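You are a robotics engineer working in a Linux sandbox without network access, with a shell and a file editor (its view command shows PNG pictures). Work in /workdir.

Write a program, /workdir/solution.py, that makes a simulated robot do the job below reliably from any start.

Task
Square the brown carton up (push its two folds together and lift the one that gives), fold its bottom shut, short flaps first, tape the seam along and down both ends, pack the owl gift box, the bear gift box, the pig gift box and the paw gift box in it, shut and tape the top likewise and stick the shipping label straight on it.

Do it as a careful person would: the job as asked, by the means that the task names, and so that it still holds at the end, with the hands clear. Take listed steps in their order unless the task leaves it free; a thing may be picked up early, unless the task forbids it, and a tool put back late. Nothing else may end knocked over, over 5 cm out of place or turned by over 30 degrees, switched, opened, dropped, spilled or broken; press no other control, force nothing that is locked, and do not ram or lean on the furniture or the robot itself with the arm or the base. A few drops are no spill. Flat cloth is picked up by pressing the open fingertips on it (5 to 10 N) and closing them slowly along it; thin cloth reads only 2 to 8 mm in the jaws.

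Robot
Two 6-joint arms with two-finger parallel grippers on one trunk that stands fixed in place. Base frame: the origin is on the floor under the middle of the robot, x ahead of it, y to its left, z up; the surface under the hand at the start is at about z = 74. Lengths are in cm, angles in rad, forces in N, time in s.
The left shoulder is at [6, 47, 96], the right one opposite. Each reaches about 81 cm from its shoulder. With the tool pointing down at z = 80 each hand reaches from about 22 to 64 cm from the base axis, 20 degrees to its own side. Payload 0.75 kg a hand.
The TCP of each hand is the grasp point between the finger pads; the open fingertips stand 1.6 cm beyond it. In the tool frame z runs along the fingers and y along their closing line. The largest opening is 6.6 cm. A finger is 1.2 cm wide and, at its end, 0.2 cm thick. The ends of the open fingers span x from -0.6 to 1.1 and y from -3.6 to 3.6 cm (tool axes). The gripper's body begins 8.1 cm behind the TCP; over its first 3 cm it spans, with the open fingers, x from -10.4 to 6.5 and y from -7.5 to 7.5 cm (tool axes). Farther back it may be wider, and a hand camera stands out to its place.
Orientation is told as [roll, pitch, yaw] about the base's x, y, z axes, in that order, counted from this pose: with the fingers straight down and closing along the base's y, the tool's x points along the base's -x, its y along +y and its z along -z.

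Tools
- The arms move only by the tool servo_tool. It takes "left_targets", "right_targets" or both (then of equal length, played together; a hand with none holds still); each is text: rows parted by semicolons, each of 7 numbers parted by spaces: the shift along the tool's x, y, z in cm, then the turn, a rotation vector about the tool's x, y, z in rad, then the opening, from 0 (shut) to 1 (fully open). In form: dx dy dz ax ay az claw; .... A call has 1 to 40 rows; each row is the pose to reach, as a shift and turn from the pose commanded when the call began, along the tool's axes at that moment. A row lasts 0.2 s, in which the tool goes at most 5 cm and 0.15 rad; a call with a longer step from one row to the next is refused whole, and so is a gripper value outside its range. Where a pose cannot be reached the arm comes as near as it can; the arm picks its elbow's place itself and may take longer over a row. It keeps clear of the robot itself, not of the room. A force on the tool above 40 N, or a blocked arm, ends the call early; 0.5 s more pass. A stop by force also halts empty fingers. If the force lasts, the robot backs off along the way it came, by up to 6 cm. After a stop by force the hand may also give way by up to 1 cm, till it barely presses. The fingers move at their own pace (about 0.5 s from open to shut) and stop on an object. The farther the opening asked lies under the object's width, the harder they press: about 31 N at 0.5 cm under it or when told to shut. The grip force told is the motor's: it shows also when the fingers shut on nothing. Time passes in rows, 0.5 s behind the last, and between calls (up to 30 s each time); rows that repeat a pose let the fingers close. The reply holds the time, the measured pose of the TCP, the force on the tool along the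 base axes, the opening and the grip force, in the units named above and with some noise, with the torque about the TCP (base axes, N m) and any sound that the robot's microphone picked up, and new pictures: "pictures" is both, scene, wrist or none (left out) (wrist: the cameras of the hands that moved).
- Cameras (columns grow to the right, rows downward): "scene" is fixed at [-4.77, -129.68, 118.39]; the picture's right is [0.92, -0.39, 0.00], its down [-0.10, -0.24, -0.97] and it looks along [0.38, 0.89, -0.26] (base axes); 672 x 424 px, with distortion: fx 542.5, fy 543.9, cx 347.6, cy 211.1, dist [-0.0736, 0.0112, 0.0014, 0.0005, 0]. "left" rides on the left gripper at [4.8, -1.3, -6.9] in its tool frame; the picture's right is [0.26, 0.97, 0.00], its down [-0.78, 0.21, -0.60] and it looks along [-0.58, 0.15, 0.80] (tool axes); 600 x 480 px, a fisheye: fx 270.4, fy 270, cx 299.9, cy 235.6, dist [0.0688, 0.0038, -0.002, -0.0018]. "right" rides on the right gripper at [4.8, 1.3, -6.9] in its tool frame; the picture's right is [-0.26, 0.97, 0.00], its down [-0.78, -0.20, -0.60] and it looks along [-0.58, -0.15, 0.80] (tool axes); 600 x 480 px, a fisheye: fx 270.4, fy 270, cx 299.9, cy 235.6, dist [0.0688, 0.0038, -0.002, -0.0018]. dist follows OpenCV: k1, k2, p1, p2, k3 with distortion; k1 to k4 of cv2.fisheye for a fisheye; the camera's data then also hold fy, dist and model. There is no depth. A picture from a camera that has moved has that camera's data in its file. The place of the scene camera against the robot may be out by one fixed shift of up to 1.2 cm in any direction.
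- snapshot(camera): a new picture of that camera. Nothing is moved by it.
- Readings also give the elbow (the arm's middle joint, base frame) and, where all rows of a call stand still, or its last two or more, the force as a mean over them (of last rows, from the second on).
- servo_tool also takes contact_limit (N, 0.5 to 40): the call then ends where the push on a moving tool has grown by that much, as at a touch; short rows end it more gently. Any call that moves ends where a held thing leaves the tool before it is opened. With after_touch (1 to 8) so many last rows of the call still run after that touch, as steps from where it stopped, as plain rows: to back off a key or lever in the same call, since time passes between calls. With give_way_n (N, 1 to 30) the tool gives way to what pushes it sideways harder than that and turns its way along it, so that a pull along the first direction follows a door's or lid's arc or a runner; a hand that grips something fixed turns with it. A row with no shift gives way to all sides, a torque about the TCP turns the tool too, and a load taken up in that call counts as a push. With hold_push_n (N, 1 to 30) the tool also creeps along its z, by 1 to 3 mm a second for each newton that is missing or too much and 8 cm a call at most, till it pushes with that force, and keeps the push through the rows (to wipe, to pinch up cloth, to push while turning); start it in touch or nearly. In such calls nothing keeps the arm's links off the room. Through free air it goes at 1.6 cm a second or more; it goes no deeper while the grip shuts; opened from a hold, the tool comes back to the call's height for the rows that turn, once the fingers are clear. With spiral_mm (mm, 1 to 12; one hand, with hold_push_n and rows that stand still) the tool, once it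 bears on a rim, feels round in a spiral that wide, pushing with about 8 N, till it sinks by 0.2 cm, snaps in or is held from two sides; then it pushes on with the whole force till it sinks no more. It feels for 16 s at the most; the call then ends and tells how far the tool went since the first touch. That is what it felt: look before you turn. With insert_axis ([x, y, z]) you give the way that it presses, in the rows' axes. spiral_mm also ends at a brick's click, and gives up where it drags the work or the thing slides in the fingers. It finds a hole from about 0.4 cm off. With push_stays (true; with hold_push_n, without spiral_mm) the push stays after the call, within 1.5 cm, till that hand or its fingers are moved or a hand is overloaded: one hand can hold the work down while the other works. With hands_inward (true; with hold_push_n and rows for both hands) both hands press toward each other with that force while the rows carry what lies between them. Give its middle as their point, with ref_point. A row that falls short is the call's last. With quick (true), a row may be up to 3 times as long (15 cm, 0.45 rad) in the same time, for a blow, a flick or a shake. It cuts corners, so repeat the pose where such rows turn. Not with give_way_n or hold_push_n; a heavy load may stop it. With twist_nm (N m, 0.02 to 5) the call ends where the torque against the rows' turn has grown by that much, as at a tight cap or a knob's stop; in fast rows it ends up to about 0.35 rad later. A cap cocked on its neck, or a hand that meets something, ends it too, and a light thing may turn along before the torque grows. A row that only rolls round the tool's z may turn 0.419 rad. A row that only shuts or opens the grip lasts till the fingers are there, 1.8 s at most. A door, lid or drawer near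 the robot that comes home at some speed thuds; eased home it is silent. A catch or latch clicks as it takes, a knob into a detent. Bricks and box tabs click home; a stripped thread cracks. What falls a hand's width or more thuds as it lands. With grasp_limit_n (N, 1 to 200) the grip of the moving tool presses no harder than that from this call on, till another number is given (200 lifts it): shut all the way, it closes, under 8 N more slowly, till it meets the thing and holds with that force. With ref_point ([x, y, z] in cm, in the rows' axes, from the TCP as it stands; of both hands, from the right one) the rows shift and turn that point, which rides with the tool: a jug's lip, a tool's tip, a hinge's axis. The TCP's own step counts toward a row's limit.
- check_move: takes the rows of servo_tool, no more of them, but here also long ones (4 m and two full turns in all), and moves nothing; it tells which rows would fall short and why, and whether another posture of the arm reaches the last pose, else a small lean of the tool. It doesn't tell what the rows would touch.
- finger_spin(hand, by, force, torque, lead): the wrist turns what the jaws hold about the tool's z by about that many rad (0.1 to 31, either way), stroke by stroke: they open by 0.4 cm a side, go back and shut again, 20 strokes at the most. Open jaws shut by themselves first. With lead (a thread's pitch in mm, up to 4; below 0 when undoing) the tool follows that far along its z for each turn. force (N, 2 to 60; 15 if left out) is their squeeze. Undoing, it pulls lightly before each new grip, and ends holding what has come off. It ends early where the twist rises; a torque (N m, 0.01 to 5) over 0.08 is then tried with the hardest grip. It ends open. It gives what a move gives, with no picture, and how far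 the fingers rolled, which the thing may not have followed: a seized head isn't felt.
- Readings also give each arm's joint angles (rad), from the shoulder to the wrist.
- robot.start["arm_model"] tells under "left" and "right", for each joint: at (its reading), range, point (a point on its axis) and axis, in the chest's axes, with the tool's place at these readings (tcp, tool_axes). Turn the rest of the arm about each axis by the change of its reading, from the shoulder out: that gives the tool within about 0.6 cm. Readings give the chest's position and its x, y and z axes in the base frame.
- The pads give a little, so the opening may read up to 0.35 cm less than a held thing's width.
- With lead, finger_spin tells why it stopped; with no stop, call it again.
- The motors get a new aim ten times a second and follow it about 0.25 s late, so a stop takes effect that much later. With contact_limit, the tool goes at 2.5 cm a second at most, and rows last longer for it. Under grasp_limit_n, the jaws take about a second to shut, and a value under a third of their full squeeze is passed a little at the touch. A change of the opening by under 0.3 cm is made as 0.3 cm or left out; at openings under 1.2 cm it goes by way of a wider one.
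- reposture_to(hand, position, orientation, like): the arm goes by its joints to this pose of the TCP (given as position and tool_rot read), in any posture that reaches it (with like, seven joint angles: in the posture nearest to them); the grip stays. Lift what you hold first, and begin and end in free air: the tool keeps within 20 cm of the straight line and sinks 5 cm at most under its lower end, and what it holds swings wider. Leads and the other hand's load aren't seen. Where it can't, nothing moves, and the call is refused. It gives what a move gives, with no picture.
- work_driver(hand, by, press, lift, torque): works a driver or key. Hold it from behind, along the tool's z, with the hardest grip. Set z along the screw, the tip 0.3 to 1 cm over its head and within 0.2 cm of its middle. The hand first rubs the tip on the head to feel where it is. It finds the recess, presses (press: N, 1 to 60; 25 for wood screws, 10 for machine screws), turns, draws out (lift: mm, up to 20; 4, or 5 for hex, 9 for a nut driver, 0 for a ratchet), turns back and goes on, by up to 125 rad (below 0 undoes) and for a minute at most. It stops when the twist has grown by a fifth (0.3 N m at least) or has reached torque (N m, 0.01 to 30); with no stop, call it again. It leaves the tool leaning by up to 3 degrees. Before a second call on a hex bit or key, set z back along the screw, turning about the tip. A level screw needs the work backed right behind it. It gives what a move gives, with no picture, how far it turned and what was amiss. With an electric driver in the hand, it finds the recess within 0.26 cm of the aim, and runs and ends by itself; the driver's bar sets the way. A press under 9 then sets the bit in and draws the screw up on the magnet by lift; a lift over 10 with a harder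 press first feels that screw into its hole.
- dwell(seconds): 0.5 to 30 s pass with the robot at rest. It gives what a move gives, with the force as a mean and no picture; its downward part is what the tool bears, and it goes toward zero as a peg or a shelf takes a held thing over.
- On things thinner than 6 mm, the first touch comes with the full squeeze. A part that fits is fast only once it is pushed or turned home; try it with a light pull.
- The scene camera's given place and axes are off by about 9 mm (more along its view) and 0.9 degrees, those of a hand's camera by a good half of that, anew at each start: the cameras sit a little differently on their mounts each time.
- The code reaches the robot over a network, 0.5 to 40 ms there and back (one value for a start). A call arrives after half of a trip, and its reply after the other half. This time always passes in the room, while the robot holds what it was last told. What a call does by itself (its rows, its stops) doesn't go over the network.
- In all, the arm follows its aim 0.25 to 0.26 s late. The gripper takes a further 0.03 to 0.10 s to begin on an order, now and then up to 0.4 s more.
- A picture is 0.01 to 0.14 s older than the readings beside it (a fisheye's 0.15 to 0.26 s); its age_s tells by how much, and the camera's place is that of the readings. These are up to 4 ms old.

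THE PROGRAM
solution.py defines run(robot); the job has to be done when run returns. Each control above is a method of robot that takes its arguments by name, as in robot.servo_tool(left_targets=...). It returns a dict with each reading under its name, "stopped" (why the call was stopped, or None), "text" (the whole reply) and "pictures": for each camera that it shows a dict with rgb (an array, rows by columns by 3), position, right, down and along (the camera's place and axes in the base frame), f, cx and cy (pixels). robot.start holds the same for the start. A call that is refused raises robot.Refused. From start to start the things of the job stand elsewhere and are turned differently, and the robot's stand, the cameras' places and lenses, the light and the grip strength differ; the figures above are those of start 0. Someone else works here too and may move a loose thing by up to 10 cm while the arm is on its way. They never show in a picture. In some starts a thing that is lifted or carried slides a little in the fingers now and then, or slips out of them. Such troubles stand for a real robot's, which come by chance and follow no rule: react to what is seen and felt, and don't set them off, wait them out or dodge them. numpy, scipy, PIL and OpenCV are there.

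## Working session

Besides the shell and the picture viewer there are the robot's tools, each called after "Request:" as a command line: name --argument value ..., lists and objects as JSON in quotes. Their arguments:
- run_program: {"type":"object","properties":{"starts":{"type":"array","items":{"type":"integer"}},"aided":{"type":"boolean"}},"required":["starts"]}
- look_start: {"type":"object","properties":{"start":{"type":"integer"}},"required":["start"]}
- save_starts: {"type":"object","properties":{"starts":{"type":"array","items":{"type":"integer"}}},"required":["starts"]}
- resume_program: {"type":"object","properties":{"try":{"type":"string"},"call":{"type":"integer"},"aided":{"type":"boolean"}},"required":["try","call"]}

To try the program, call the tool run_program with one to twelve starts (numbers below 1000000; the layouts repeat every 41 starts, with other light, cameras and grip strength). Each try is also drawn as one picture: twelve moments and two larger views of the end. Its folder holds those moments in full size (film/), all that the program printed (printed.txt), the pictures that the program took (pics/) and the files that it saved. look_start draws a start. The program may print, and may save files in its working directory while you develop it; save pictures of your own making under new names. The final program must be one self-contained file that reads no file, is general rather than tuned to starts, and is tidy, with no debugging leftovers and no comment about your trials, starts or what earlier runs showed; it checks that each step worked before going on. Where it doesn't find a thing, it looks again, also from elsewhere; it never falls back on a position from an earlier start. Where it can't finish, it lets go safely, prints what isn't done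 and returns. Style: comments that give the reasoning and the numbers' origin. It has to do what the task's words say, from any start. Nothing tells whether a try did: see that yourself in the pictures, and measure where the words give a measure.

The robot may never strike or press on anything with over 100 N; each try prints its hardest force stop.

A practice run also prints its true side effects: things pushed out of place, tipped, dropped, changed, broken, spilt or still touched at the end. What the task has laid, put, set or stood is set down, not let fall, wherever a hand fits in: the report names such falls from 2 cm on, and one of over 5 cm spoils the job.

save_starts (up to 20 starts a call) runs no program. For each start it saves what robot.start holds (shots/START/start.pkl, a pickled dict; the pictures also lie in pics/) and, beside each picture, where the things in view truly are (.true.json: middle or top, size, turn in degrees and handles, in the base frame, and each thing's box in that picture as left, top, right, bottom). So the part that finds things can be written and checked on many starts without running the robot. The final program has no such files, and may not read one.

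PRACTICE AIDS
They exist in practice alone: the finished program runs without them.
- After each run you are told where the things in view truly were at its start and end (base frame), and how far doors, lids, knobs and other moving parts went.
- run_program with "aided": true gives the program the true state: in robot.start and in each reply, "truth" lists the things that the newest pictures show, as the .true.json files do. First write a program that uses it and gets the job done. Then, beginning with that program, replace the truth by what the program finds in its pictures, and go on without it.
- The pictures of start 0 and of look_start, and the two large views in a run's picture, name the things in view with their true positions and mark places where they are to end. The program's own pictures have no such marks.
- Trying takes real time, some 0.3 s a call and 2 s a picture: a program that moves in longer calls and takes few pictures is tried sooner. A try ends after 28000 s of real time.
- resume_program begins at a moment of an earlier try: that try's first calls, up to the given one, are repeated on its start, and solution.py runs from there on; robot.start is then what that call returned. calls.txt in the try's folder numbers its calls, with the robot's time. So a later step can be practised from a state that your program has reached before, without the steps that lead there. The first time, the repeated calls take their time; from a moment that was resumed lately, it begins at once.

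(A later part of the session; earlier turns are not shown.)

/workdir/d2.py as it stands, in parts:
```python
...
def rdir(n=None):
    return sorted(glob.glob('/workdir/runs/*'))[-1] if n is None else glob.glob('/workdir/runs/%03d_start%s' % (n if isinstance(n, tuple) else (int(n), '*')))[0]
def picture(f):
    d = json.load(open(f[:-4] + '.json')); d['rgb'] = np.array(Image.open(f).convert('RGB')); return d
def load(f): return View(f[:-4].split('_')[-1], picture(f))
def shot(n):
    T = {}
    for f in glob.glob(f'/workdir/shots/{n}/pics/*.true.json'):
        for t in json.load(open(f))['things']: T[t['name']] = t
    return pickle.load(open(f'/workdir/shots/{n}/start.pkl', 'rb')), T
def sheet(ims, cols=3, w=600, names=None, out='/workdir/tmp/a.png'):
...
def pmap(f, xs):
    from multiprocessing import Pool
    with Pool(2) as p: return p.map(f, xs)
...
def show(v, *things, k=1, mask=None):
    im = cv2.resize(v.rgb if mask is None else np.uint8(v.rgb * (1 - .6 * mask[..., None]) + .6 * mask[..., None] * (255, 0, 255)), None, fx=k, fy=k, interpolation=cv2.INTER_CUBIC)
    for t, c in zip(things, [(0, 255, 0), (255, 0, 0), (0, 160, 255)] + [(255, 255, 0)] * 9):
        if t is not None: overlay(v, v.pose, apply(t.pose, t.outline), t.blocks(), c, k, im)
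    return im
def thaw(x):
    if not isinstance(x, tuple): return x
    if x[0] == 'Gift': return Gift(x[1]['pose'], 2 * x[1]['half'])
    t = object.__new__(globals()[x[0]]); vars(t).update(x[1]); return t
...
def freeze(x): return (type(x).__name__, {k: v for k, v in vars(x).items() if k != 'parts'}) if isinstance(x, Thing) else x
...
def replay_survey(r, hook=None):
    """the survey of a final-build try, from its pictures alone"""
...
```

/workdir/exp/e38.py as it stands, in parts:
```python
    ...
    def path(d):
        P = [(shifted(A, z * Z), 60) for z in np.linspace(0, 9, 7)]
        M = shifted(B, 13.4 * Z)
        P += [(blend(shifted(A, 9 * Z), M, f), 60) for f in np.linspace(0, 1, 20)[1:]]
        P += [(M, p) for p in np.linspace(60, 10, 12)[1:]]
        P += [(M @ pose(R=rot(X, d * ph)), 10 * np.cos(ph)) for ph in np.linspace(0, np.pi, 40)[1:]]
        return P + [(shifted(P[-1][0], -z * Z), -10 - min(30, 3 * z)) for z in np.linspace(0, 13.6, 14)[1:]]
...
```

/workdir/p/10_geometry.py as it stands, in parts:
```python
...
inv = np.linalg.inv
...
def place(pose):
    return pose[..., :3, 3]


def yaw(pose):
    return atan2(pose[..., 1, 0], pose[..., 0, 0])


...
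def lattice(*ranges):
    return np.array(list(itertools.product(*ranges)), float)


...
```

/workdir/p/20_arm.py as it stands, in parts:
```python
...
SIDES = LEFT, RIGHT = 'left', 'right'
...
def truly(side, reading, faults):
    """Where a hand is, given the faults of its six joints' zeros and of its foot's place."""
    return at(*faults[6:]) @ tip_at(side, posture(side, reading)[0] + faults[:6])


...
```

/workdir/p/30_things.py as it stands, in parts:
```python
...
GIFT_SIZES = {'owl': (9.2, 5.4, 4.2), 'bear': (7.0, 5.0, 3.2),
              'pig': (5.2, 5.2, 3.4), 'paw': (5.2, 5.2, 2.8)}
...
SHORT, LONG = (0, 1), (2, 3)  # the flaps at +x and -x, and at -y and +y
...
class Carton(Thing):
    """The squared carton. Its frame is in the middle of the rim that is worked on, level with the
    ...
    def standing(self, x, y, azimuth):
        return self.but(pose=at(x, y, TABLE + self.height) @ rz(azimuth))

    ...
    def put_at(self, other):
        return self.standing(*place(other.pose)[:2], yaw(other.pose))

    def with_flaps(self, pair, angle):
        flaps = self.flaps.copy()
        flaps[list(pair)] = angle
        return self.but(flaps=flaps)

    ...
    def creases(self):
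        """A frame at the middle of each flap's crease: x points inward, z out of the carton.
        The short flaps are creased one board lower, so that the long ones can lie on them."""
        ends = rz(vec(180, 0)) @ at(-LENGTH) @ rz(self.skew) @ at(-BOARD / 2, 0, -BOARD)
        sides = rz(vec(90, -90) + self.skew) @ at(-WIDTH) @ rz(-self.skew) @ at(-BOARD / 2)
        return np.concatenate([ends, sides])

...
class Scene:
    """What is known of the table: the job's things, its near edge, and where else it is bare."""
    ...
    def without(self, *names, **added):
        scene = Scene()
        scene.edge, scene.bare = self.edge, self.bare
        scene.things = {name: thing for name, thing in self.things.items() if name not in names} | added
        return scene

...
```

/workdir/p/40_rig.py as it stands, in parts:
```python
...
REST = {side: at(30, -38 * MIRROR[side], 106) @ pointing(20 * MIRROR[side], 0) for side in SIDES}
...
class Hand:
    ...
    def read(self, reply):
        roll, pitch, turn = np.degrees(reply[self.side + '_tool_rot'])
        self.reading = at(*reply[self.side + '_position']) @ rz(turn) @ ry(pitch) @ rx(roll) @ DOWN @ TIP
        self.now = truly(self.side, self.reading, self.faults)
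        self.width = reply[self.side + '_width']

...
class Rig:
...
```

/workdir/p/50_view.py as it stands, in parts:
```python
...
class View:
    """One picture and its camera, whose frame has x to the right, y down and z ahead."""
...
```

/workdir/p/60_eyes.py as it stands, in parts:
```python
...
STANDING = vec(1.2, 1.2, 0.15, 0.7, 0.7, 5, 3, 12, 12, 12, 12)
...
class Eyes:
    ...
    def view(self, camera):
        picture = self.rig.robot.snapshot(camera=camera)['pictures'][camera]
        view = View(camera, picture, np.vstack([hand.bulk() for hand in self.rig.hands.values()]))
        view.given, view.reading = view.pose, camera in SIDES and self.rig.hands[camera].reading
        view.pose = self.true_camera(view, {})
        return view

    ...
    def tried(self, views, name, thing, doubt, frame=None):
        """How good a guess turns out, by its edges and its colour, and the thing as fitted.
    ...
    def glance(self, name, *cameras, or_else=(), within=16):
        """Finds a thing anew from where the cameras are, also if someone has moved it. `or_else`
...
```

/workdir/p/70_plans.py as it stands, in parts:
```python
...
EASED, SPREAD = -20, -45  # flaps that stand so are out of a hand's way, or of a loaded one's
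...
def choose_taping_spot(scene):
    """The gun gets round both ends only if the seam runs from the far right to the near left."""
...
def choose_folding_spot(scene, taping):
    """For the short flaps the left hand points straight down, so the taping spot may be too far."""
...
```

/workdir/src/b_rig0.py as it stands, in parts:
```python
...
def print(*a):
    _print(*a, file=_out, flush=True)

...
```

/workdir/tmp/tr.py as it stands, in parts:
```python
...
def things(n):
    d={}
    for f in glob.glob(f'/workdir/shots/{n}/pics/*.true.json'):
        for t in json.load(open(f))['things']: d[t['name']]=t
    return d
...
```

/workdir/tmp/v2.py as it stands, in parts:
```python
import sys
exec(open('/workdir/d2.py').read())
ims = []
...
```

View /workdir/tmp/a.png

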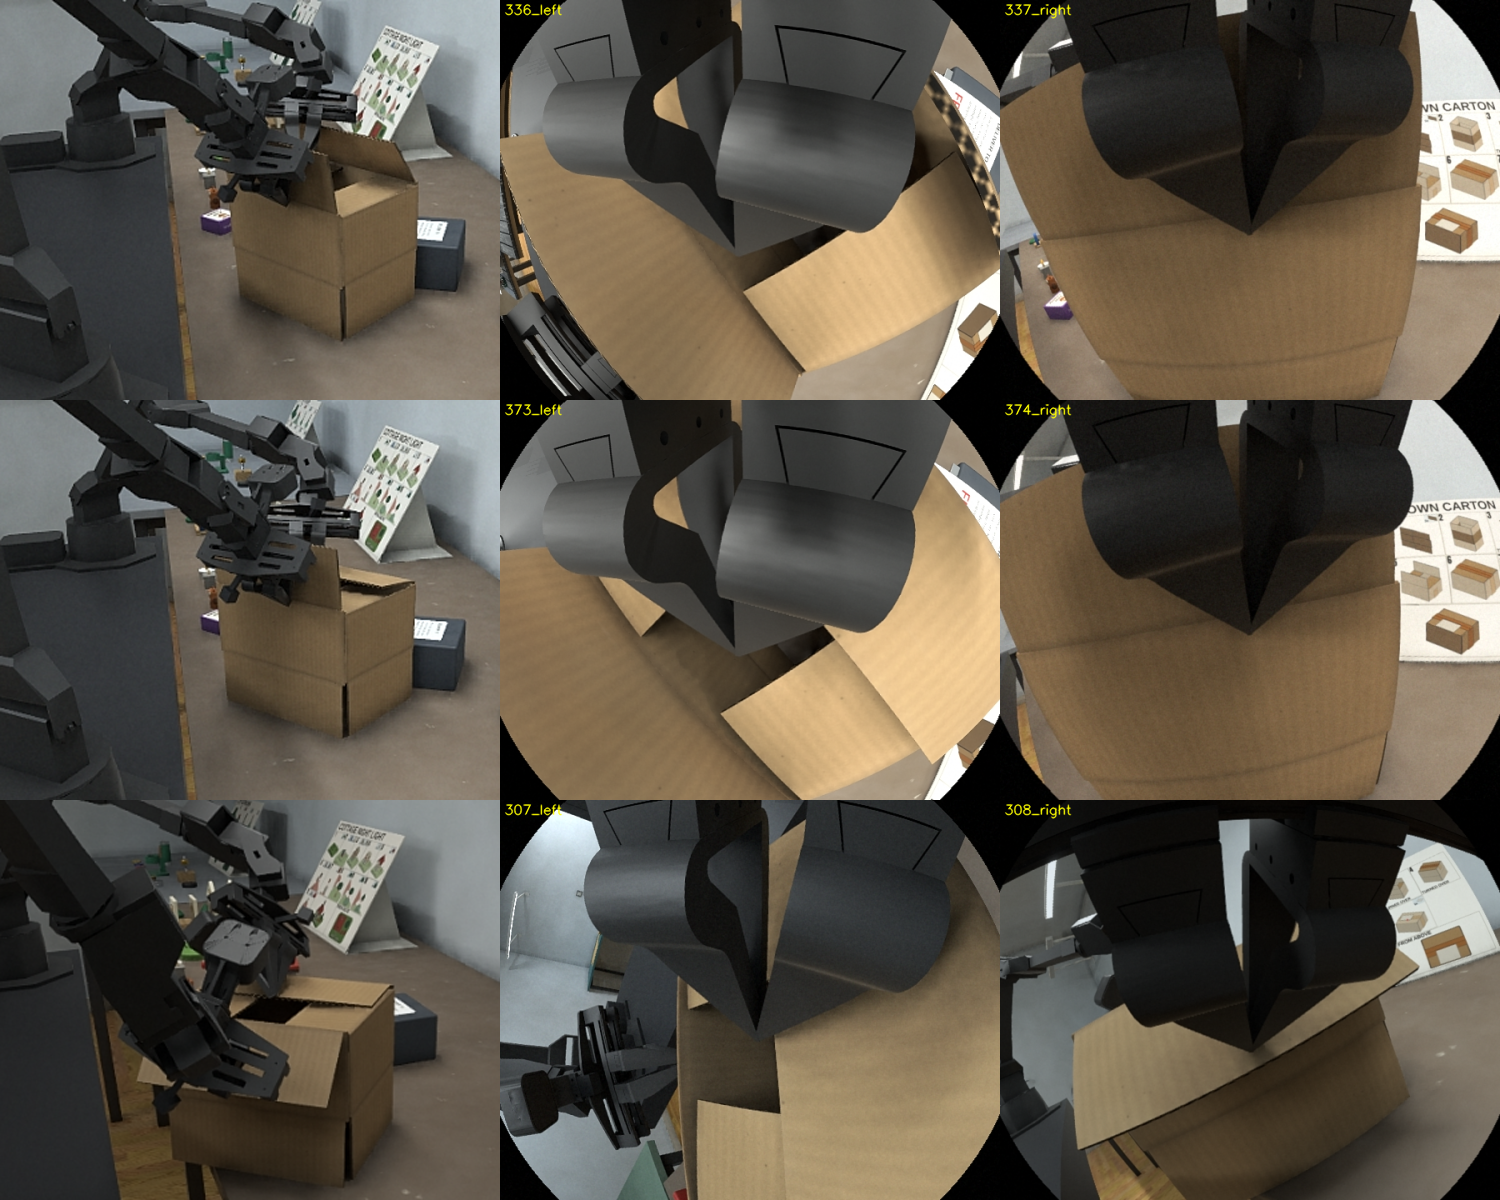

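```bash
cd /workdir && cat p/55_fit.py; sed -n '/^class Carton/,/^class Gift/p' p/30_things.py
```

```text
# ---- Fitting an outline to a picture's edges

def hidden(eye, points, blocks):
    """Which points lie behind a block. Blocks are shrunk a little, not to hide their own edges."""
    behind = np.zeros(len(points), bool)
    for block in blocks:
        start, *ends = apply(inv(block.pose), np.vstack([eye, points]))
        half = np.maximum(block.half - 0.25, 0.001)
        low, high = ((sign * half - start) / (ends - start + 1e-9) for sign in (-1, 1))
        enter, leave = np.minimum(low, high).max(1), np.maximum(low, high).min(1)
        behind |= (0 < enter) & (enter < leave) & (enter < 1 - 0.5 / norm(ends - start))
    return behind


def edges_across(view, pixels, tangents, reach):
    """For each point of an outline and each pixel's step across it, how surely there is an edge
    that runs the same way. A faint crease counts nearly as much as a stark edge."""
    normals = tangents[:, ::-1] * (1, -1)
    grid = (pixels + np.multiply.outer(np.arange(-reach, reach + 1), normals)
            + np.multiply.outer(vec(-3, -1, 1, 3), tangents)[:, None])
    du, dv = (view.sample(slope, grid).mean(0) for slope in view.slopes)
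    across, along = (norm(du * way[:, :1] + dv * way[:, 1:]).T for way in (normals, tangents))
    peaks = (across == ndimage.maximum_filter1d(across, 3)) & (view.sample(view.clear, grid[1]).T > 0.5)
    return peaks * np.maximum(across ** 3 - 5 * across * along ** 2, 0) / (across ** 3 + 1)


def settle(edges, levers, weights, so_far, starts, blurs):
    """Lets each start climb to where most points lie on edges, first on blurred ones. `levers`
    tell how far the unknowns, which are scaled to a spread of 1, move each point across its edge.
    Where edges are dense, as in print, meeting one proves little."""
    reach, points = edges.shape[1] // 2, np.arange(len(edges))
    clutter = 0.12 + 2.5 * ndimage.gaussian_filter1d(edges, 10, mode='constant')
    for blur in blurs:
        gain = np.log1p(ndimage.gaussian_filter1d(edges / clutter, blur, mode='constant') * 2.5 * blur)
        gain[:, [0, 1, -2, -1]] = 0
        pull = np.gradient(gain, axis=1)
        ease = inv(levers.T * weights @ levers / blur ** 2 + np.eye(starts.shape[1]))
        for _ in range(8):
            steps = np.clip(np.rint(starts @ levers.T).astype(int) + reach, 0, 2 * reach)
            starts = starts + 1.5 * (pull[points, steps] * weights @ levers - so_far - starts) @ ease
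    return starts[np.argmax(gain[points, steps] @ weights - norm(so_far + starts) ** 2 / 2)]


class Sight:
    """The dashes of a thing's outline that a picture shows, if it was taken from `pose`.
    `others` are further blocks that may hide them."""

    def __init__(self, view, pose, thing, others):
        dashes = apply(thing.pose, thing.outline.reshape(-1, 3)).reshape(-1, 2, 3)
        pixels = view.project(dashes.mean(1), pose)
        facing = ~hidden(place(pose), dashes.mean(1), others + thing.blocks())
        seen = facing & (view.sample(view.clear, pixels) > 0.5)
        spans = (view.project(dashes[:, 1], pose) - view.project(dashes[:, 0], pose))[seen]
        self.view, self.share = view, seen.sum() / max(facing.sum(), 1)
        self.seen, self.pixels = seen, pixels[seen]
        self.tangents = spans / np.maximum(norm(spans), 1e-6)[:, None]
        # Neighbouring dashes err alike, so only about every 4 cm or 20 pixels tell something new.
        self.weights = np.minimum(norm(spans) / 20, norm(dashes[:, 1] - dashes[:, 0])[seen] / 4)

    def shifts(self, pose, thing):
        """By how many pixels each dash moves across itself if camera and thing are so instead."""
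        pixels = self.view.project(apply(thing.pose, thing.outline.mean(1)[self.seen]), pose)
        return ((pixels - self.pixels) * self.tangents[:, ::-1] * (1, -1)).sum(1)


def slopes(function, values):
    return np.transpose([function(values + 0.01 * unit) for unit in np.eye(len(values))]
                        - function(values)) / 0.01


def fit_outline(view, model, others, mean, spread, random):
    """Improves a Gaussian belief by one picture. `model` gives, for values of the unknowns, the
    camera's pose and the thing.

    Returns the new mean and covariance, the share of the outline that is in sight, and the share
    of that which lies on edges.
    """
    root, change = np.linalg.cholesky(spread + 1e-10 * np.eye(len(mean))), np.zeros(len(mean))
    for reach, blurs, count in ((48, (7, 4, 2.5, 1.5), 200), (24, (4, 2.5, 1.5), 80), (10, (1.3,), 1)):
        sight = Sight(view, *model(mean + root @ change), others)
        if len(sight.pixels) < 8:
            return mean, spread, 0, 0
        levers = slopes(lambda change: sight.shifts(*model(mean + root @ change)), change)
        edges = edges_across(view, sight.pixels, sight.tangents, reach)
        starts = random.normal(size=(count, len(mean))) * np.linspace(0, reach / 40, count)[:, None]
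        step = settle(edges, levers, sight.weights, change, starts, blurs)
        change = change + step
    steps = np.clip(np.rint(levers @ step).astype(int) + reach, 0, 2 * reach)
    met = ndimage.maximum_filter1d(edges, 5)[np.arange(len(edges)), steps]
    left = inv(levers.T * sight.weights * met @ levers / 1.5 ** 2 + np.eye(len(mean)))
    return mean + root @ change, root @ left @ root.T, sight.share, np.average(met, weights=sight.weights)


class Carton(Thing):
    """The squared carton. Its frame is in the middle of the rim that is worked on, level with the
    long flaps' creases, with x along the seam and z out of the carton.

    `flaps` are the angles of that rim's flaps, 0 when straight and 90 when shut. `floored` says
    that the other end is shut, `skew` by how much the walls are out of square.
    """
    HALVES = WIDTH, WIDTH, LENGTH, LENGTH

    def __init__(self, pose, flaps=(0, 0, 0, 0), floored=False, skew=0.0):
        super().__init__(pose)
        self.flaps, self.floored, self.skew = vec(*flaps), floored, skew

    @property
    def height(self):
        return WALL + (BOARD / 2 if self.floored else FLAP)

    def standing(self, x, y, azimuth):
        return self.but(pose=at(x, y, TABLE + self.height) @ rz(azimuth))

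    def fallen(self):
        """Standing, or lying on a long wall; with one end shut, also upside down."""
        shut = self.floored or self.flaps.min() > 80
        carton = Carton(None, floored=shut).standing(*self.middle[:2], yaw(self.pose))
        middle = carton.pose @ at(z=WIDTH + BOARD - carton.height)
        facing = 180 * (self.pose[:3, 2] @ middle[:3, 1] > 0)
        lying = [carton.but(pose=middle @ rz(turn) @ rx(90) @ at(z=WALL / 2)) for turn in (facing, facing + 180)]
        return [carton, *lying, Carton(None, [90] * 4).put_at(carton)][:4 if shut else 2]

    def put_at(self, other):
        return self.standing(*place(other.pose)[:2], yaw(other.pose))

    def with_flaps(self, pair, angle):
        flaps = self.flaps.copy()
        flaps[list(pair)] = angle
        return self.but(flaps=flaps)

    @property
    def creases(self):
        """A frame at the middle of each flap's crease: x points inward, z out of the carton.
        The short flaps are creased one board lower, so that the long ones can lie on them."""
        ends = rz(vec(180, 0)) @ at(-LENGTH) @ rz(self.skew) @ at(-BOARD / 2, 0, -BOARD)
        sides = rz(vec(90, -90) + self.skew) @ at(-WIDTH) @ rz(-self.skew) @ at(-BOARD / 2)
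        return np.concatenate([ends, sides])

    @property
    def parts(self):
        """The four flaps, then the four walls."""
        creases, down = self.creases, self.height / 2
        flaps, walls = creases @ ry(self.flaps) @ at(z=FLAP / 2), creases @ at(z=-down)
        return ([Block(p, vec(BOARD / 2, h, FLAP / 2)) for p, h in zip(flaps, self.HALVES)]
                + [Block(p, vec(BOARD / 2, h, down)) for p, h in zip(walls, self.HALVES)])

    def panels(self, step):
        """The rims of the flaps, which are cut 0.25 cm narrow, and of the walls."""
        rims = []
        for crease, angle, half, low in zip(self.creases, self.flaps, self.HALVES, (BOARD, BOARD, 0, 0)):
            down = self.height / 2 - low
            rims += [rectangle(crease @ ry(angle) @ at(z=FLAP / 2) @ ry(-90), FLAP / 2, half - 0.25, step),
                     rectangle(crease @ at(z=-down) @ ry(-90), down, half + BOARD / 2, step)]
        return rims

    @property
    def outline(self):
        return np.concatenate(self.panels(1.0))

    def varied(self, change, frame):
        return super().varied(change, frame).but(skew=self.skew + change[6], flaps=self.flaps + change[7:])

    @property
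    def bulk(self):
        top = FLAP * max(0, cos(self.flaps).max())
        half = vec(LENGTH + BOARD, WIDTH + BOARD, (top + self.height) / 2)
        return moved(at(z=top - half[2]), filling(half, 2.5))


def raised(flat, angle):
    """The carton as it lies once its short walls have risen so, with its frame at the bottom rim."""
    middle = at(-WALL / 2, -WIDTH * cos(angle), BOARD + WIDTH * sin(angle))
    return Carton(flat.pose @ middle @ rz(-90) @ rx(90), skew=angle - 90)


def flattened(carton):
    """The reverse: how a lying carton would lie if flat, and how far its short walls have risen."""
    if isinstance(carton, Flat):
        return carton, Flat.ANGLE
    angle = 90 + carton.skew
    pose = carton.pose @ inv(raised(Flat(at()), angle).pose)
    return Flat(at(*place(pose)[:2], TABLE) @ rz(yaw(pose))), angle


# ==== The room that is left =======================================================================

# The robot's own bench, the arms' feet and the post behind them.
FIXED = [Block(at(-2.5, 0, 80.3), vec(20.5, 60, 3)), Block(at(-22, 3, 125), vec(5, 9, 45)),
         Block(at(5, 47, 88), vec(9, 9, 5)), Block(at(5, -47, 88), vec(9, 9, 5))]
TABLE_TOP = Block(at(50, 0, TABLE - 50), vec(200, 200, 50))
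MAP_X, MAP_Y = np.arange(10, 95, 0.5), np.arange(-95, 70, 0.5)

# One way of doing a step: the hand and its waypoints, the least clearance on the way, how much is
# wrong with it in all, the balls that it sweeps, and the values of the options that it took.
Plan = namedtuple('Plan', 'side path room cost swept choice')


def shortfall(room, enough):
    """What too little clearance costs; a collision costs far more."""
    return np.maximum(enough - room, 0) ** 2 + 30 * np.maximum(0.1 - room, 0)


def least_room(plans):
    return min(plan.room for plan in plans)


class Scene:
    """What is known of the table: the job's things, its near edge, and where else it is bare."""

    def __init__(self):
        self.things = {}
        self.edge = vec(0, 17)  # x = edge[0] * y + edge[1]
        # Distance from the nearest foreign thing. Until the table has been seen it is taken to
        # be covered with them, about 20 cm high.
        self.bare = np.full((len(MAP_X), len(MAP_Y)), -9.0)

    def blocks(self, *left_out):
        return [block for name, thing in self.things.items() if name not in left_out
                for block in thing.blocks()]

    def without(self, *names, **added):
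        scene = Scene()
        scene.edge, scene.bare = self.edge, self.bare
        scene.things = {name: thing for name, thing in self.things.items() if name not in names} | added
        return scene

    def inside_edge(self, points):
        return points[..., 0] - np.polyval(self.edge, points[..., 1])

    def gap_to_foreign(self, bulk):
        """Of foreign things only the ground is known. They are taken to rise from it at 2 in 1,
        which is steeper than the leaflet that leans behind the work."""
        i = np.clip((bulk[..., 0] - MAP_X[0]) * 2, 0, len(MAP_X) - 1).astype(int)
        j = np.clip((bulk[..., 1] - MAP_Y[0]) * 2, 0, len(MAP_Y) - 1).astype(int)
        rise = np.maximum(bulk[..., 2] - TABLE - 2, 0)
        return (0.9 * self.bare[i, j] + 0.45 * rise - bulk[..., 3]).min(-1)

    def gaps(self, bulk, blocks, bare=3.0):
        """Clearances of a set of balls, one for each obstacle, along the last axis."""
        blocks = [TABLE_TOP._replace(bare=bare), *FIXED, *blocks]
        gaps = [self.gap_to_foreign(bulk), *(gap_to_block(bulk, block) for block in blocks)]
        return np.stack(np.broadcast_arrays(*gaps), -1)

    def ranked(self, side, paths, claw, blocks, choices, cost=0.0, load=NOTHING, beside=NOTHING,
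               enough=2.0, count=1):
        """The best few of the paths. Each clearance under `enough` adds to an option's cost.

        `beside` are the other arm's balls. Options are looked at in the order of what their
        joints alone cost, until none that is left can be better.
        """
        joints, span = posture(side, paths)
        jumps = np.abs(np.diff(joints, axis=1)).max((1, 2), initial=0) > 120
        slack = np.where(jumps, -9, joint_room(joints, span).min(1))
        floor = np.ravel(cost) + shortfall(slack, enough)
        order, plans = np.argsort(floor), []
        for first in range(0, len(order), 24):
            batch = order[first:first + 24]
            if len(plans) == count and floor[batch[0]] >= plans[-1].cost - 0.3:
                break
            bulk = arm_bulk(side, joints[batch], claw, load)
            these = [b._replace(pose=b.pose[batch]) if b.pose.ndim == 4 else b for b in blocks]
            gaps = np.column_stack([self.gaps(bulk, these).min(1),
                                    gap_to_itself(bulk, load).min(1),
                                    gap_between(bulk, beside).min(1)])
            costs = floor[batch] + shortfall(gaps, enough).sum(1)
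            plans += [Plan(side, paths[i], min(slack[i], gaps[k].min()), costs[k], bulk[k],
                           SimpleNamespace(**{name: v[i, 0] for name, v in vars(choices).items()}))
                      for k, i in enumerate(batch)]
            plans = sorted(plans, key=lambda plan: plan.cost)[:count]
        return plans

    def best(self, *args, **kwargs):
        return self.ranked(*args, **kwargs)[0]


def tightened(plan, room, enough=2.0):
    """The plan with one more clearance taken into account."""
    return plan._replace(room=min(plan.room, room), cost=plan.cost + shortfall(room, enough))


def best_pair(lefts, rights):
    """Of two hands' plans, played together, the pair that goes best. Each arm may be 1 cm from
    where it is read, so they keep 1 cm more from each other than from things."""
    lowest, best = np.inf, None
    for left, right in sorted(itertools.product(lefts, rights), key=lambda pair: pair[0].cost + pair[1].cost):
        if left.cost + right.cost < lowest - 0.2:
            right = tightened(right, gap_between(left.swept, right.swept).min() - 1)
            if left.cost + right.cost < lowest:
                lowest, best = left.cost + right.cost, (left, right)
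    return best
```

```bash
cd /workdir && cat p/50_view.py | sed -n 1,90p; cat >> d2.py <<'EOF'

def eyes_after_survey(r):
    f = f'/workdir/tmp/eyes{r[0]}_{r[1]}.pkl'
    if not os.path.exists(f):
        E = replay_survey(r)
        pickle.dump((E.mounts, E.casts, {s: h.faults for s, h in E.rig.hands.items()}, {k: freeze(v) for k, v in E.scene.things.items()}, E.scene.edge, E.scene.bare), open(f, 'wb'))
    S = shot(0)[0]; rig = Rig(SimpleNamespace(start=S), Scene()); E = Eyes(rig)
    mount = {s: inv(rig.hands[s].reading) @ View(s, S['pictures'][s]).pose for s in SIDES}
    E.mounts, E.casts, faults, things, E.scene.edge, E.scene.bare = pickle.load(open(f, 'rb'))
    E.scene.things.update({k: thaw(v) for k, v in things.items()})
    for s in SIDES: rig.hands[s].faults = faults[s]
    rig.wait = lambda s: 0
    def put(s, pose): h = rig.hands[s]; h.reading = pose; h.now = h.aim = truly(s, pose, h.faults)
    def at_pics(*ns, claw=1.0):
        fs = [glob.glob(f'{rdir(r)}/pics/{n:03d}_*.png')[0] for n in ns]; F = {f[:-4].split('_')[-1]: f for f in fs}
        for s in SIDES: put(s, load(F[s]).pose @ inv(mount[s]) if s in F else REST[s]); rig.hands[s].claw = claw
        rig.robot.snapshot = lambda camera: {'pictures': {camera: picture(F[camera])}}
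        return list(F)
    E.at_pics = at_pics
    return E
def told(c): return f'{place(c.pose).round(1)} {yaw(c.pose):.0f} skew {c.skew:.1f} flaps {c.flaps.round()}'
EOF
cat > tmp/r1.py <<'EOF'
exec(open('/workdir/d2.py').read())
def f(r):
    try: eyes_after_survey(r)
    except Exception as e: print(r, repr(e))
pmap(f, [(108, s) for s in (101, 75, 73, 74, 76, 79, 57, 111)] + [(106, s) for s in (40, 65, 66, 68, 69, 71, 72)])
EOF
export OMP_NUM_THREADS=1 OPENBLAS_NUM_THREADS=1; time python3 tmp/r1.py
```

```text
# ==== Seeing ======================================================================================

class View:
    """One picture and its camera, whose frame has x to the right, y down and z ahead."""

    def __init__(self, camera, picture, arms=NOTHING):
        self.camera, self.rgb = camera, np.asarray(picture['rgb'])
        u, _, vt = np.linalg.svd(np.column_stack([picture[k] for k in ('right', 'down', 'along')]))
        self.pose = at(*picture['position'])
        self.pose[:3, :3] = u @ vt
        self.focal = vec(picture['f'], picture.get('fy', picture['f']))
        self.centre = vec(picture['cx'], picture['cy'])
        # Either kind of lens as a table: a ray's angle from the axis, and its radius in the picture.
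        k = vec(*picture.get('dist', [0] * 5))
        if picture.get('model') == 'fisheye':
            self.angles = np.linspace(0, 1.5, 300)
            self.radii = self.angles * np.polyval([*k[::-1], 1], self.angles ** 2)
        else:
            self.angles = np.linspace(0, 0.95, 300)
            self.radii = np.tan(self.angles) * np.polyval([k[1], k[0], 1], np.tan(self.angles) ** 2)
        self.clear = ~self.hidden_by(arms)

    @property
    @lru_cache(maxsize=3)
    def colour(self):
        """Red and blue against green, and brightness. In logarithms, shade changes only the last."""
        r, g, b = np.moveaxis(np.log(cv2.GaussianBlur(np.float32(self.rgb), (0, 0), 0.8) + 8), -1, 0)
        return np.dstack([r - g, b - g, (r + g + b) / 3])

    @property
    @lru_cache(maxsize=3)
    def slopes(self):
        """The colour's change from pixel to pixel, scaled so that 1 stands well out of the grain."""
        slopes = np.array(np.gradient(self.colour * np.float32((1.5, 1.5, 1)), axis=(1, 0)))
        return slopes / max(1.5 * np.median(norm(slopes)[:, self.clear]), 0.012)

    def project(self, points, pose=None):
        p = apply(inv(self.pose if pose is None else pose), points)
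        radius = norm(p[..., :2]) + 1e-9
        scale = np.interp(np.arctan2(radius, p[..., 2]), self.angles, self.radii) / radius
        return p[..., :2] * scale[..., None] * self.focal + self.centre

    def rays(self, pixels):
        """Unit vectors through pixels, in the camera's frame."""
        flat = (pixels - self.centre) / self.focal
        radius = norm(flat)[..., None] + 1e-9
        angle = np.interp(radius, self.radii, self.angles)
        return np.concatenate([flat / radius * np.sin(angle), np.cos(angle)], -1)

    @staticmethod
    def sample(image, pixels):
        """The image's values at these pixels, 0 outside it."""
        count = pixels.size // 2
        rows = np.resize(np.float32(pixels), (count // 256 + 1, 256, 2))
        values = cv2.remap(np.asarray(image, np.float32), rows, None, cv2.INTER_LINEAR)
        return values.reshape(len(rows) * 256, -1)[:count].reshape(pixels.shape[:-1] + image.shape[2:])

    def covered_by(self, bulk):
        """The pixels that these balls cover."""
        rows, columns = self.rgb.shape[:2]
        rays = self.rays(np.dstack(np.meshgrid(np.arange(2, columns, 4), np.arange(2, rows, 4))))
        centres = apply(inv(self.pose), bulk[:, :3])
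        limits = np.sqrt(np.maximum(norm(centres) ** 2 - bulk[:, 3] ** 2, 0))
        return cv2.resize(np.uint8((rays @ centres.T > limits).any(-1)), (columns, rows)) > 0

    def hidden_by(self, arms):
        """The dark grey pixels where the arms should be, and those beyond the lens's rim."""
        rows, columns = self.rgb.shape[:2]
        distance = norm(arms[:, :3] - place(self.pose))
        arms = balls(arms[:, :3], arms[:, 3] + 0.5 + 0.05 * distance)[distance > arms[:, 3] + 2]
        dark = self.colour[..., 2] < np.percentile(self.colour[..., 2], 70) - 0.55
        dark &= norm(self.colour[..., :2]) < 0.3
        rim = self.rays(np.dstack(np.meshgrid(range(columns), range(rows))))[..., 2] < cos(60)
        return ndimage.binary_dilation(self.covered_by(arms) & dark | rim, iterations=5, border_value=1)


def robust_fit(terms, values, guess, scale):
    """Least squares that go on from a guess and leave out the values far from it."""
    for _ in range(8):
        misses = ((values - guess) / scale).reshape(len(values), -1)
        weights = np.maximum(1 - norm(misses) ** 2, 1e-3)
        factors = np.linalg.lstsq((terms.T * weights).T, (values.T * weights).T, rcond=1e-3)[0]
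        guess = terms @ factors
    return factors


def map_table(scene, views):
    """Finds the table's near edge and where foreign things stand on it.

    A cell is taken if many of the views show another colour than the table's at it or next to it;
real	4m21.341s
user	8m29.486s
sys	0m5.356s
```

```bash
cd /workdir && grep -n "EASED\|SPLAY\|_FOLD" p/*.py | head -5; cat > tmp/r2.py <<'EOF'
exec(open('/workdir/d2.py').read())
E = eyes_after_survey((108, 101)); T = E.scene.things
clear = E.scene.without(*GIFT_SIZES); taping, _ = choose_taping_spot(clear); folding, _ = choose_folding_spot(clear, taping)
print(told(taping), told(folding))
for g in GIFT_SIZES: del T[g]
T['carton'] = Carton(None).put_at(folding); ims = []
def g(*ns, claw=1, **k):
    cams = E.at_pics(*ns, claw=claw); ok = E.glance('carton', *cams, **k); print(ns, ok, told(T['carton']))
    v = E.view(cams[0]); ims.append(show(v, T['carton'])[::-1, ::-1])
g(229, 230); g(234, 235, 236, claw=0)
T['carton'] = T['carton'].with_flaps(LONG, EASED)
g(244, 245); g(248, 249); g(253, 254); g(258, 259, claw=.6)
T['carton'] = T['carton'].put_at(folding)
g(268, 269); g(274, 275, 276, claw=0)
b = T['carton']; T['carton'] = b.with_flaps(SHORT, 90)
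g(284, 285, or_else=[b, *(b.with_flaps([f], 90) for f in SHORT)]); g(288, 289); g(294, 295, 296, claw=0)
c = T['carton']
for s in SIDES: print(s, [place(inv(c.pose @ c.creases[i]) @ E.rig.hands[s].now) for i in LONG])
b = T['carton']; T['carton'] = b.with_flaps(LONG, 53)
g(306, 307, or_else=[b, *(b.with_flaps([f], 53) for f in LONG)])
sheet(ims, 4, 400)
EOF
time python3 tmp/r2.py
```

```text
p/70_plans.py:457:SHORT_FOLD, LONG_FOLD = 145, 90  # a crease that is held for 20 s keeps 0.6 of its bend
p/70_plans.py:458:EASED, SPREAD = -20, -45  # flaps that stand so are out of a hand's way, or of a loaded one's
p/70_plans.py:459:SPLAY, SPLAYED = {EASED: -35, SPREAD: -72}, (EASED, EASED, SPREAD, SPREAD)
p/70_plans.py:508:        yield from taping_plans(scene, upright_at(carton, SPLAYED))
p/70_plans.py:511:        yield plan_turn_over(scene, shut, upright_at(carton, SPLAYED).standing(x, y + 6, 105))
[ 36.  -10.   92.1] 143 skew 0.0 flaps [0. 0. 0. 0.] [ 36.  -10.   92.1] 143 skew 0.0 flaps [0. 0. 0. 0.]
(229, 230) True [ 36.4 -10.8  92.2] 142 skew 0.9 flaps [ 1. -2.  3. -0.]
(234, 235, 236) True [ 36.5 -10.7  92. ] 142 skew 0.7 flaps [-1. -1.  1. -0.]
(244, 245) True [ 37.3 -14.8  92.2] 114 skew 5.1 flaps [  0.  -1. -29. -20.]
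(248, 249) True [ 37.4 -14.7  92.2] 114 skew 5.2 flaps [ -0.  -1. -28. -21.]
(253, 254) True [ 37.3 -14.8  92.2] 114 skew 5.1 flaps [  6.  -2. -29. -20.]
(258, 259) True [ 37.5 -14.5  92.1] 114 skew 4.1 flaps [  2.   0. -26. -18.]
(268, 269) True [ 36.  -10.5  92.2] 144 skew 3.6 flaps [  0.  -2. -29. -18.]
(274, 275, 276) True [ 36.  -10.5  92.1] 144 skew 3.7 flaps [  4.  -2. -32. -18.]
(284, 285) True [ 35.8 -10.8  92.2] 141 skew 0.7 flaps [ 88.  96. -25. -21.]
(288, 289) True [ 35.8 -10.8  92.2] 141 skew 0.6 flaps [ 89.  96. -25. -21.]
(294, 295, 296) True [ 35.9 -10.8  92.2] 141 skew 0.8 flaps [ 93.  93. -26. -18.]
left [array([-6.38,  0.1 ,  9.51]), array([22.73,  0.13,  9.51])]
right [array([18.51,  0.14, 10.38]), array([-2.16,  0.09, 10.38])]
(306, 307) True [40.8 -6.3 92.2] 140 skew -1.8 flaps [87. 89. 54. 86.]
real	0m52.473s
user	1m5.615s
sys	0m0.683s
```

```bash
cd /workdir && cat > tmp/r3.py <<'EOF'
exec(open('/workdir/d2.py').read())
def setup(r):
    E = eyes_after_survey(r); T = E.scene.things
    for g in GIFT_SIZES: del T[g]
    return E, T
def a(_):
    E, T = setup((108, 101)); out = []
    for ns, c in (((244, 245), Carton(None, (0, 0, -20, -20)).standing(36.5, -10.7, 142)), ((248, 249), Carton(None, (0, -1, -29, -20), skew=5).standing(37.3, -14.8, 114)), ((288, 289), Carton(None, (88, 96, -25, -21)).standing(35.8, -10.8, 141))):
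        F = []
        for seed in range(10):
            T['carton'] = c; E.glance('carton', *E.at_pics(*ns)); F.append([*T['carton'].flaps, T['carton'].skew])
        out.append(f'{ns} min {np.min(F, 0).round()} max {np.max(F, 0).round()}')
    return '\n'.join(out)
def b(_):
    E, T = setup((108, 75)); out = []
    def g(*ns, claw=1, **k):
        cams = E.at_pics(*ns, claw=claw); ok = E.glance('carton', *cams, **k); out.append(f"{ns} {ok} {told(T['carton'])}")
    T['carton'] = Carton(None, (92, 92, -22, -14)).standing(35, -12, 135)
    g(315, 316); g(320, 321, 322, claw=0); c = T['carton']
    for s in SIDES: out.append(f"{s} {[place(inv(c.pose @ c.creases[i]) @ E.rig.hands[s].now) for i in LONG]}")
    g(330, 331, or_else=[c.with_flaps(LONG, angles) for angles in lattice(*[(-40, -10, 20, 55, 90)] * 2)]); g(334, 335); g(339, 340, claw=.6)
    T['carton'] = T['carton'].put_at(c); g(349, 350); g(354, 355, 356, claw=0); c = T['carton']
    for s in SIDES: out.append(f"{s} {[place(inv(c.pose @ c.creases[i]) @ E.rig.hands[s].now) for i in LONG]}")
    T['carton'] = c.with_flaps(LONG, 53); g(364, 365, or_else=[c, *(c.with_flaps([f], 53) for f in LONG)])
    V = [E.view(k) for k in ('left', 'scene')]; c = T['carton']
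    for fl in ((53, 53), (53, -14), (53, -7), (25, -14)):
        m, t = E.tried(V, 'carton', c.with_flaps(LONG, fl), STANDING); out.append(f'{fl} {m:.2f} {told(t)}')
    return '\n'.join(out)
def f(k): return (a, b)[k](0)
print(*pmap(f, [0, 1]), sep='\n')
EOF
time python3 tmp/r3.py; grep -n "SURE\|CLEAR" p/30*
```

```text
(244, 245) min [  0.  -2. -29. -86.   5.] max [  3.  -1.  -4. -18.   5.]
(248, 249) min [ -0.  -1. -29. -21.   5.] max [  0.  -1. -28. -20.   5.]
(288, 289) min [ 87.  94. -25. -21.   0.] max [ 89.  96. -25. -20.   1.]
(315, 316) True [ 35.7 -13.9  92.2] 135 skew 0.5 flaps [ 89.  94. -27. -10.]
(320, 321, 322) True [ 35.8 -13.9  92.3] 134 skew 0.9 flaps [ 91.  92. -24. -12.]
left [array([-6.56, -2.03, 10.99]), array([22.9 ,  2.29, 10.99])]
right [array([20.97,  0.13, 10.87]), array([-4.63,  0.14, 10.87])]
(330, 331) True [38.5 -8.7 92.2] 122 skew 1.6 flaps [ 88.  93.  18. -12.]
(334, 335) True [38.6 -8.6 92.2] 122 skew 1.3 flaps [ 89.  93.  20. -14.]
(339, 340) True [38.2 -9.1 92.3] 122 skew 1.7 flaps [94. 91. 18. -9.]
(349, 350) True [ 35.5 -13.8  92.2] 136 skew 0.7 flaps [ 87.  92.  27. -15.]
(354, 355, 356) True [ 35.6 -13.9  92.3] 135 skew 0.5 flaps [ 92.  92.  19. -15.]
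left [array([-0.14, -1.69, 11.  ]), array([16.49,  1.83, 11.  ])]
right [array([21.23,  0.2 , 11.05]), array([-4.88, -0.07, 11.05])]
(364, 365) True [36.8 -8.7 92.3] 126 skew -2.5 flaps [86. 96. 46. 51.]
(53, 53) 0.94 [36.8 -8.7 92.4] 126 skew -2.3 flaps [86. 98. 45. 51.]
(53, -14) 1.01 [36.8 -8.8 92.4] 126 skew -2.2 flaps [85. 95. 45. -6.]
(53, -7) 1.01 [36.8 -8.8 92.4] 126 skew -2.3 flaps [85. 95. 45. -6.]
(25, -14) 0.85 [36.8 -8.7 92.3] 126 skew -1.9 flaps [85. 94. 13. -7.]
63:    CLEAR = 0.8  # about this share of its outline shows as edges in a picture
64:    SURE = 0.9  # a guess of this merit ends the search for it
131:    HEIGHT, WEIGHT, PERIOD, CLEAR, SURE = 2.9, 4.0, 360, 0.7, 1.1
real	1m44.002s
user	3m12.176s
sys	0m1.779s
```

```bash
cd /workdir && cat > tmp/seq.py <<'EOF'
import sys, glob, os
d = glob.glob(f'/workdir/runs/{sys.argv[1]}_start{sys.argv[2]}')[0]; t0, t1 = map(float, sys.argv[3:5])
P = sorted((os.path.basename(f)[:-4] for f in glob.glob(d + '/pics/*.png')), key=lambda n: int(n.split('_')[0]))[3:]
last = 0
for line in open(d + '/calls.txt'):
    n, t, _, k = line.split()[:4]; t = float(t)
    s = P.pop(0).replace('_left', 'l').replace('_right', 'r').replace('_scene', 's') if k == 'snapshot' else f'[{n}]w{t - last:.0f}' if k == 'dwell' and t - last > 1.5 else '' if k == 'dwell' else '.'
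    if t0 <= t <= t1 and s: print(s, end='' if s == '.' else ' ')
    last = t
print()
EOF
python3 tmp/seq.py 108 111 560 800; python3 tmp/seq.py 106 68 400 800;  python3 tmp/seq.py 108 79 1230 1480; cat runs/106_start68/printed.txt
```

```text
..288l 289s ...294l 295r 296s .[267]w2 ....304l 305s .308l 309s ..313r 314s .......323l 324s ..328r 329s .......338l 339s ...344l 345r 346s .[317]w26 ...354l 355s .358l 359s ..363r 364s .......373l 374s ..378l 379r 380s .
.......245l 246s ..250l 251r 252s .[224]w10 ...260l 261s ...266l 267r 268s .[239]w2 ....276l 277s .280l 281s ..285r 286s .......295l 296s ...301l 302r 303s .[274]w26 ...311l 312s .315l 316s ...321l 322r 323s .[293]w20 ...331l 332s ..336r 337s .340r 341s ....347l 348s ...353l 354s 356r 357s .360r 361s .................381r 382s ...
.[575]w26 ...615l 616s .619l 620s ...625l 626r 627s .[594]w20 ...634l 635s [601]w4 ..640l 641s ..645r 646s .......655l 656s ..660l 661r 662s .[629]w20 ...669l 670s ..674r 675s .678r 679s ....685l 686s ...691l 692s [658]w2 694r 695s .698r 699s 
Could not fold the short bottom flaps: stopped in row 26 (right hand): the force on the tool passed its limit at 44 N (the readings are from after the stop); the commanded pose is now the measured one
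Done.
```

```bash
cd /workdir && cat > tmp/v3.py <<'EOF'
import sys
exec(open('/workdir/d2.py').read())
fs = []
for a in sys.argv[3:]:
    r, s, ns = a.split(':')
    fs += [glob.glob(f'{rdir((int(r), int(s)))}/pics/{int(n):03d}_*.png')[0] for n in ns.split(',')]
sheet(fs, int(sys.argv[1]), int(sys.argv[2]))
EOF
python3 tmp/v3.py 4 380 108:111:288,289,304,305 106:68:260,261,276,277 108:79:619,620,634,635
```

```text
(no output)
```

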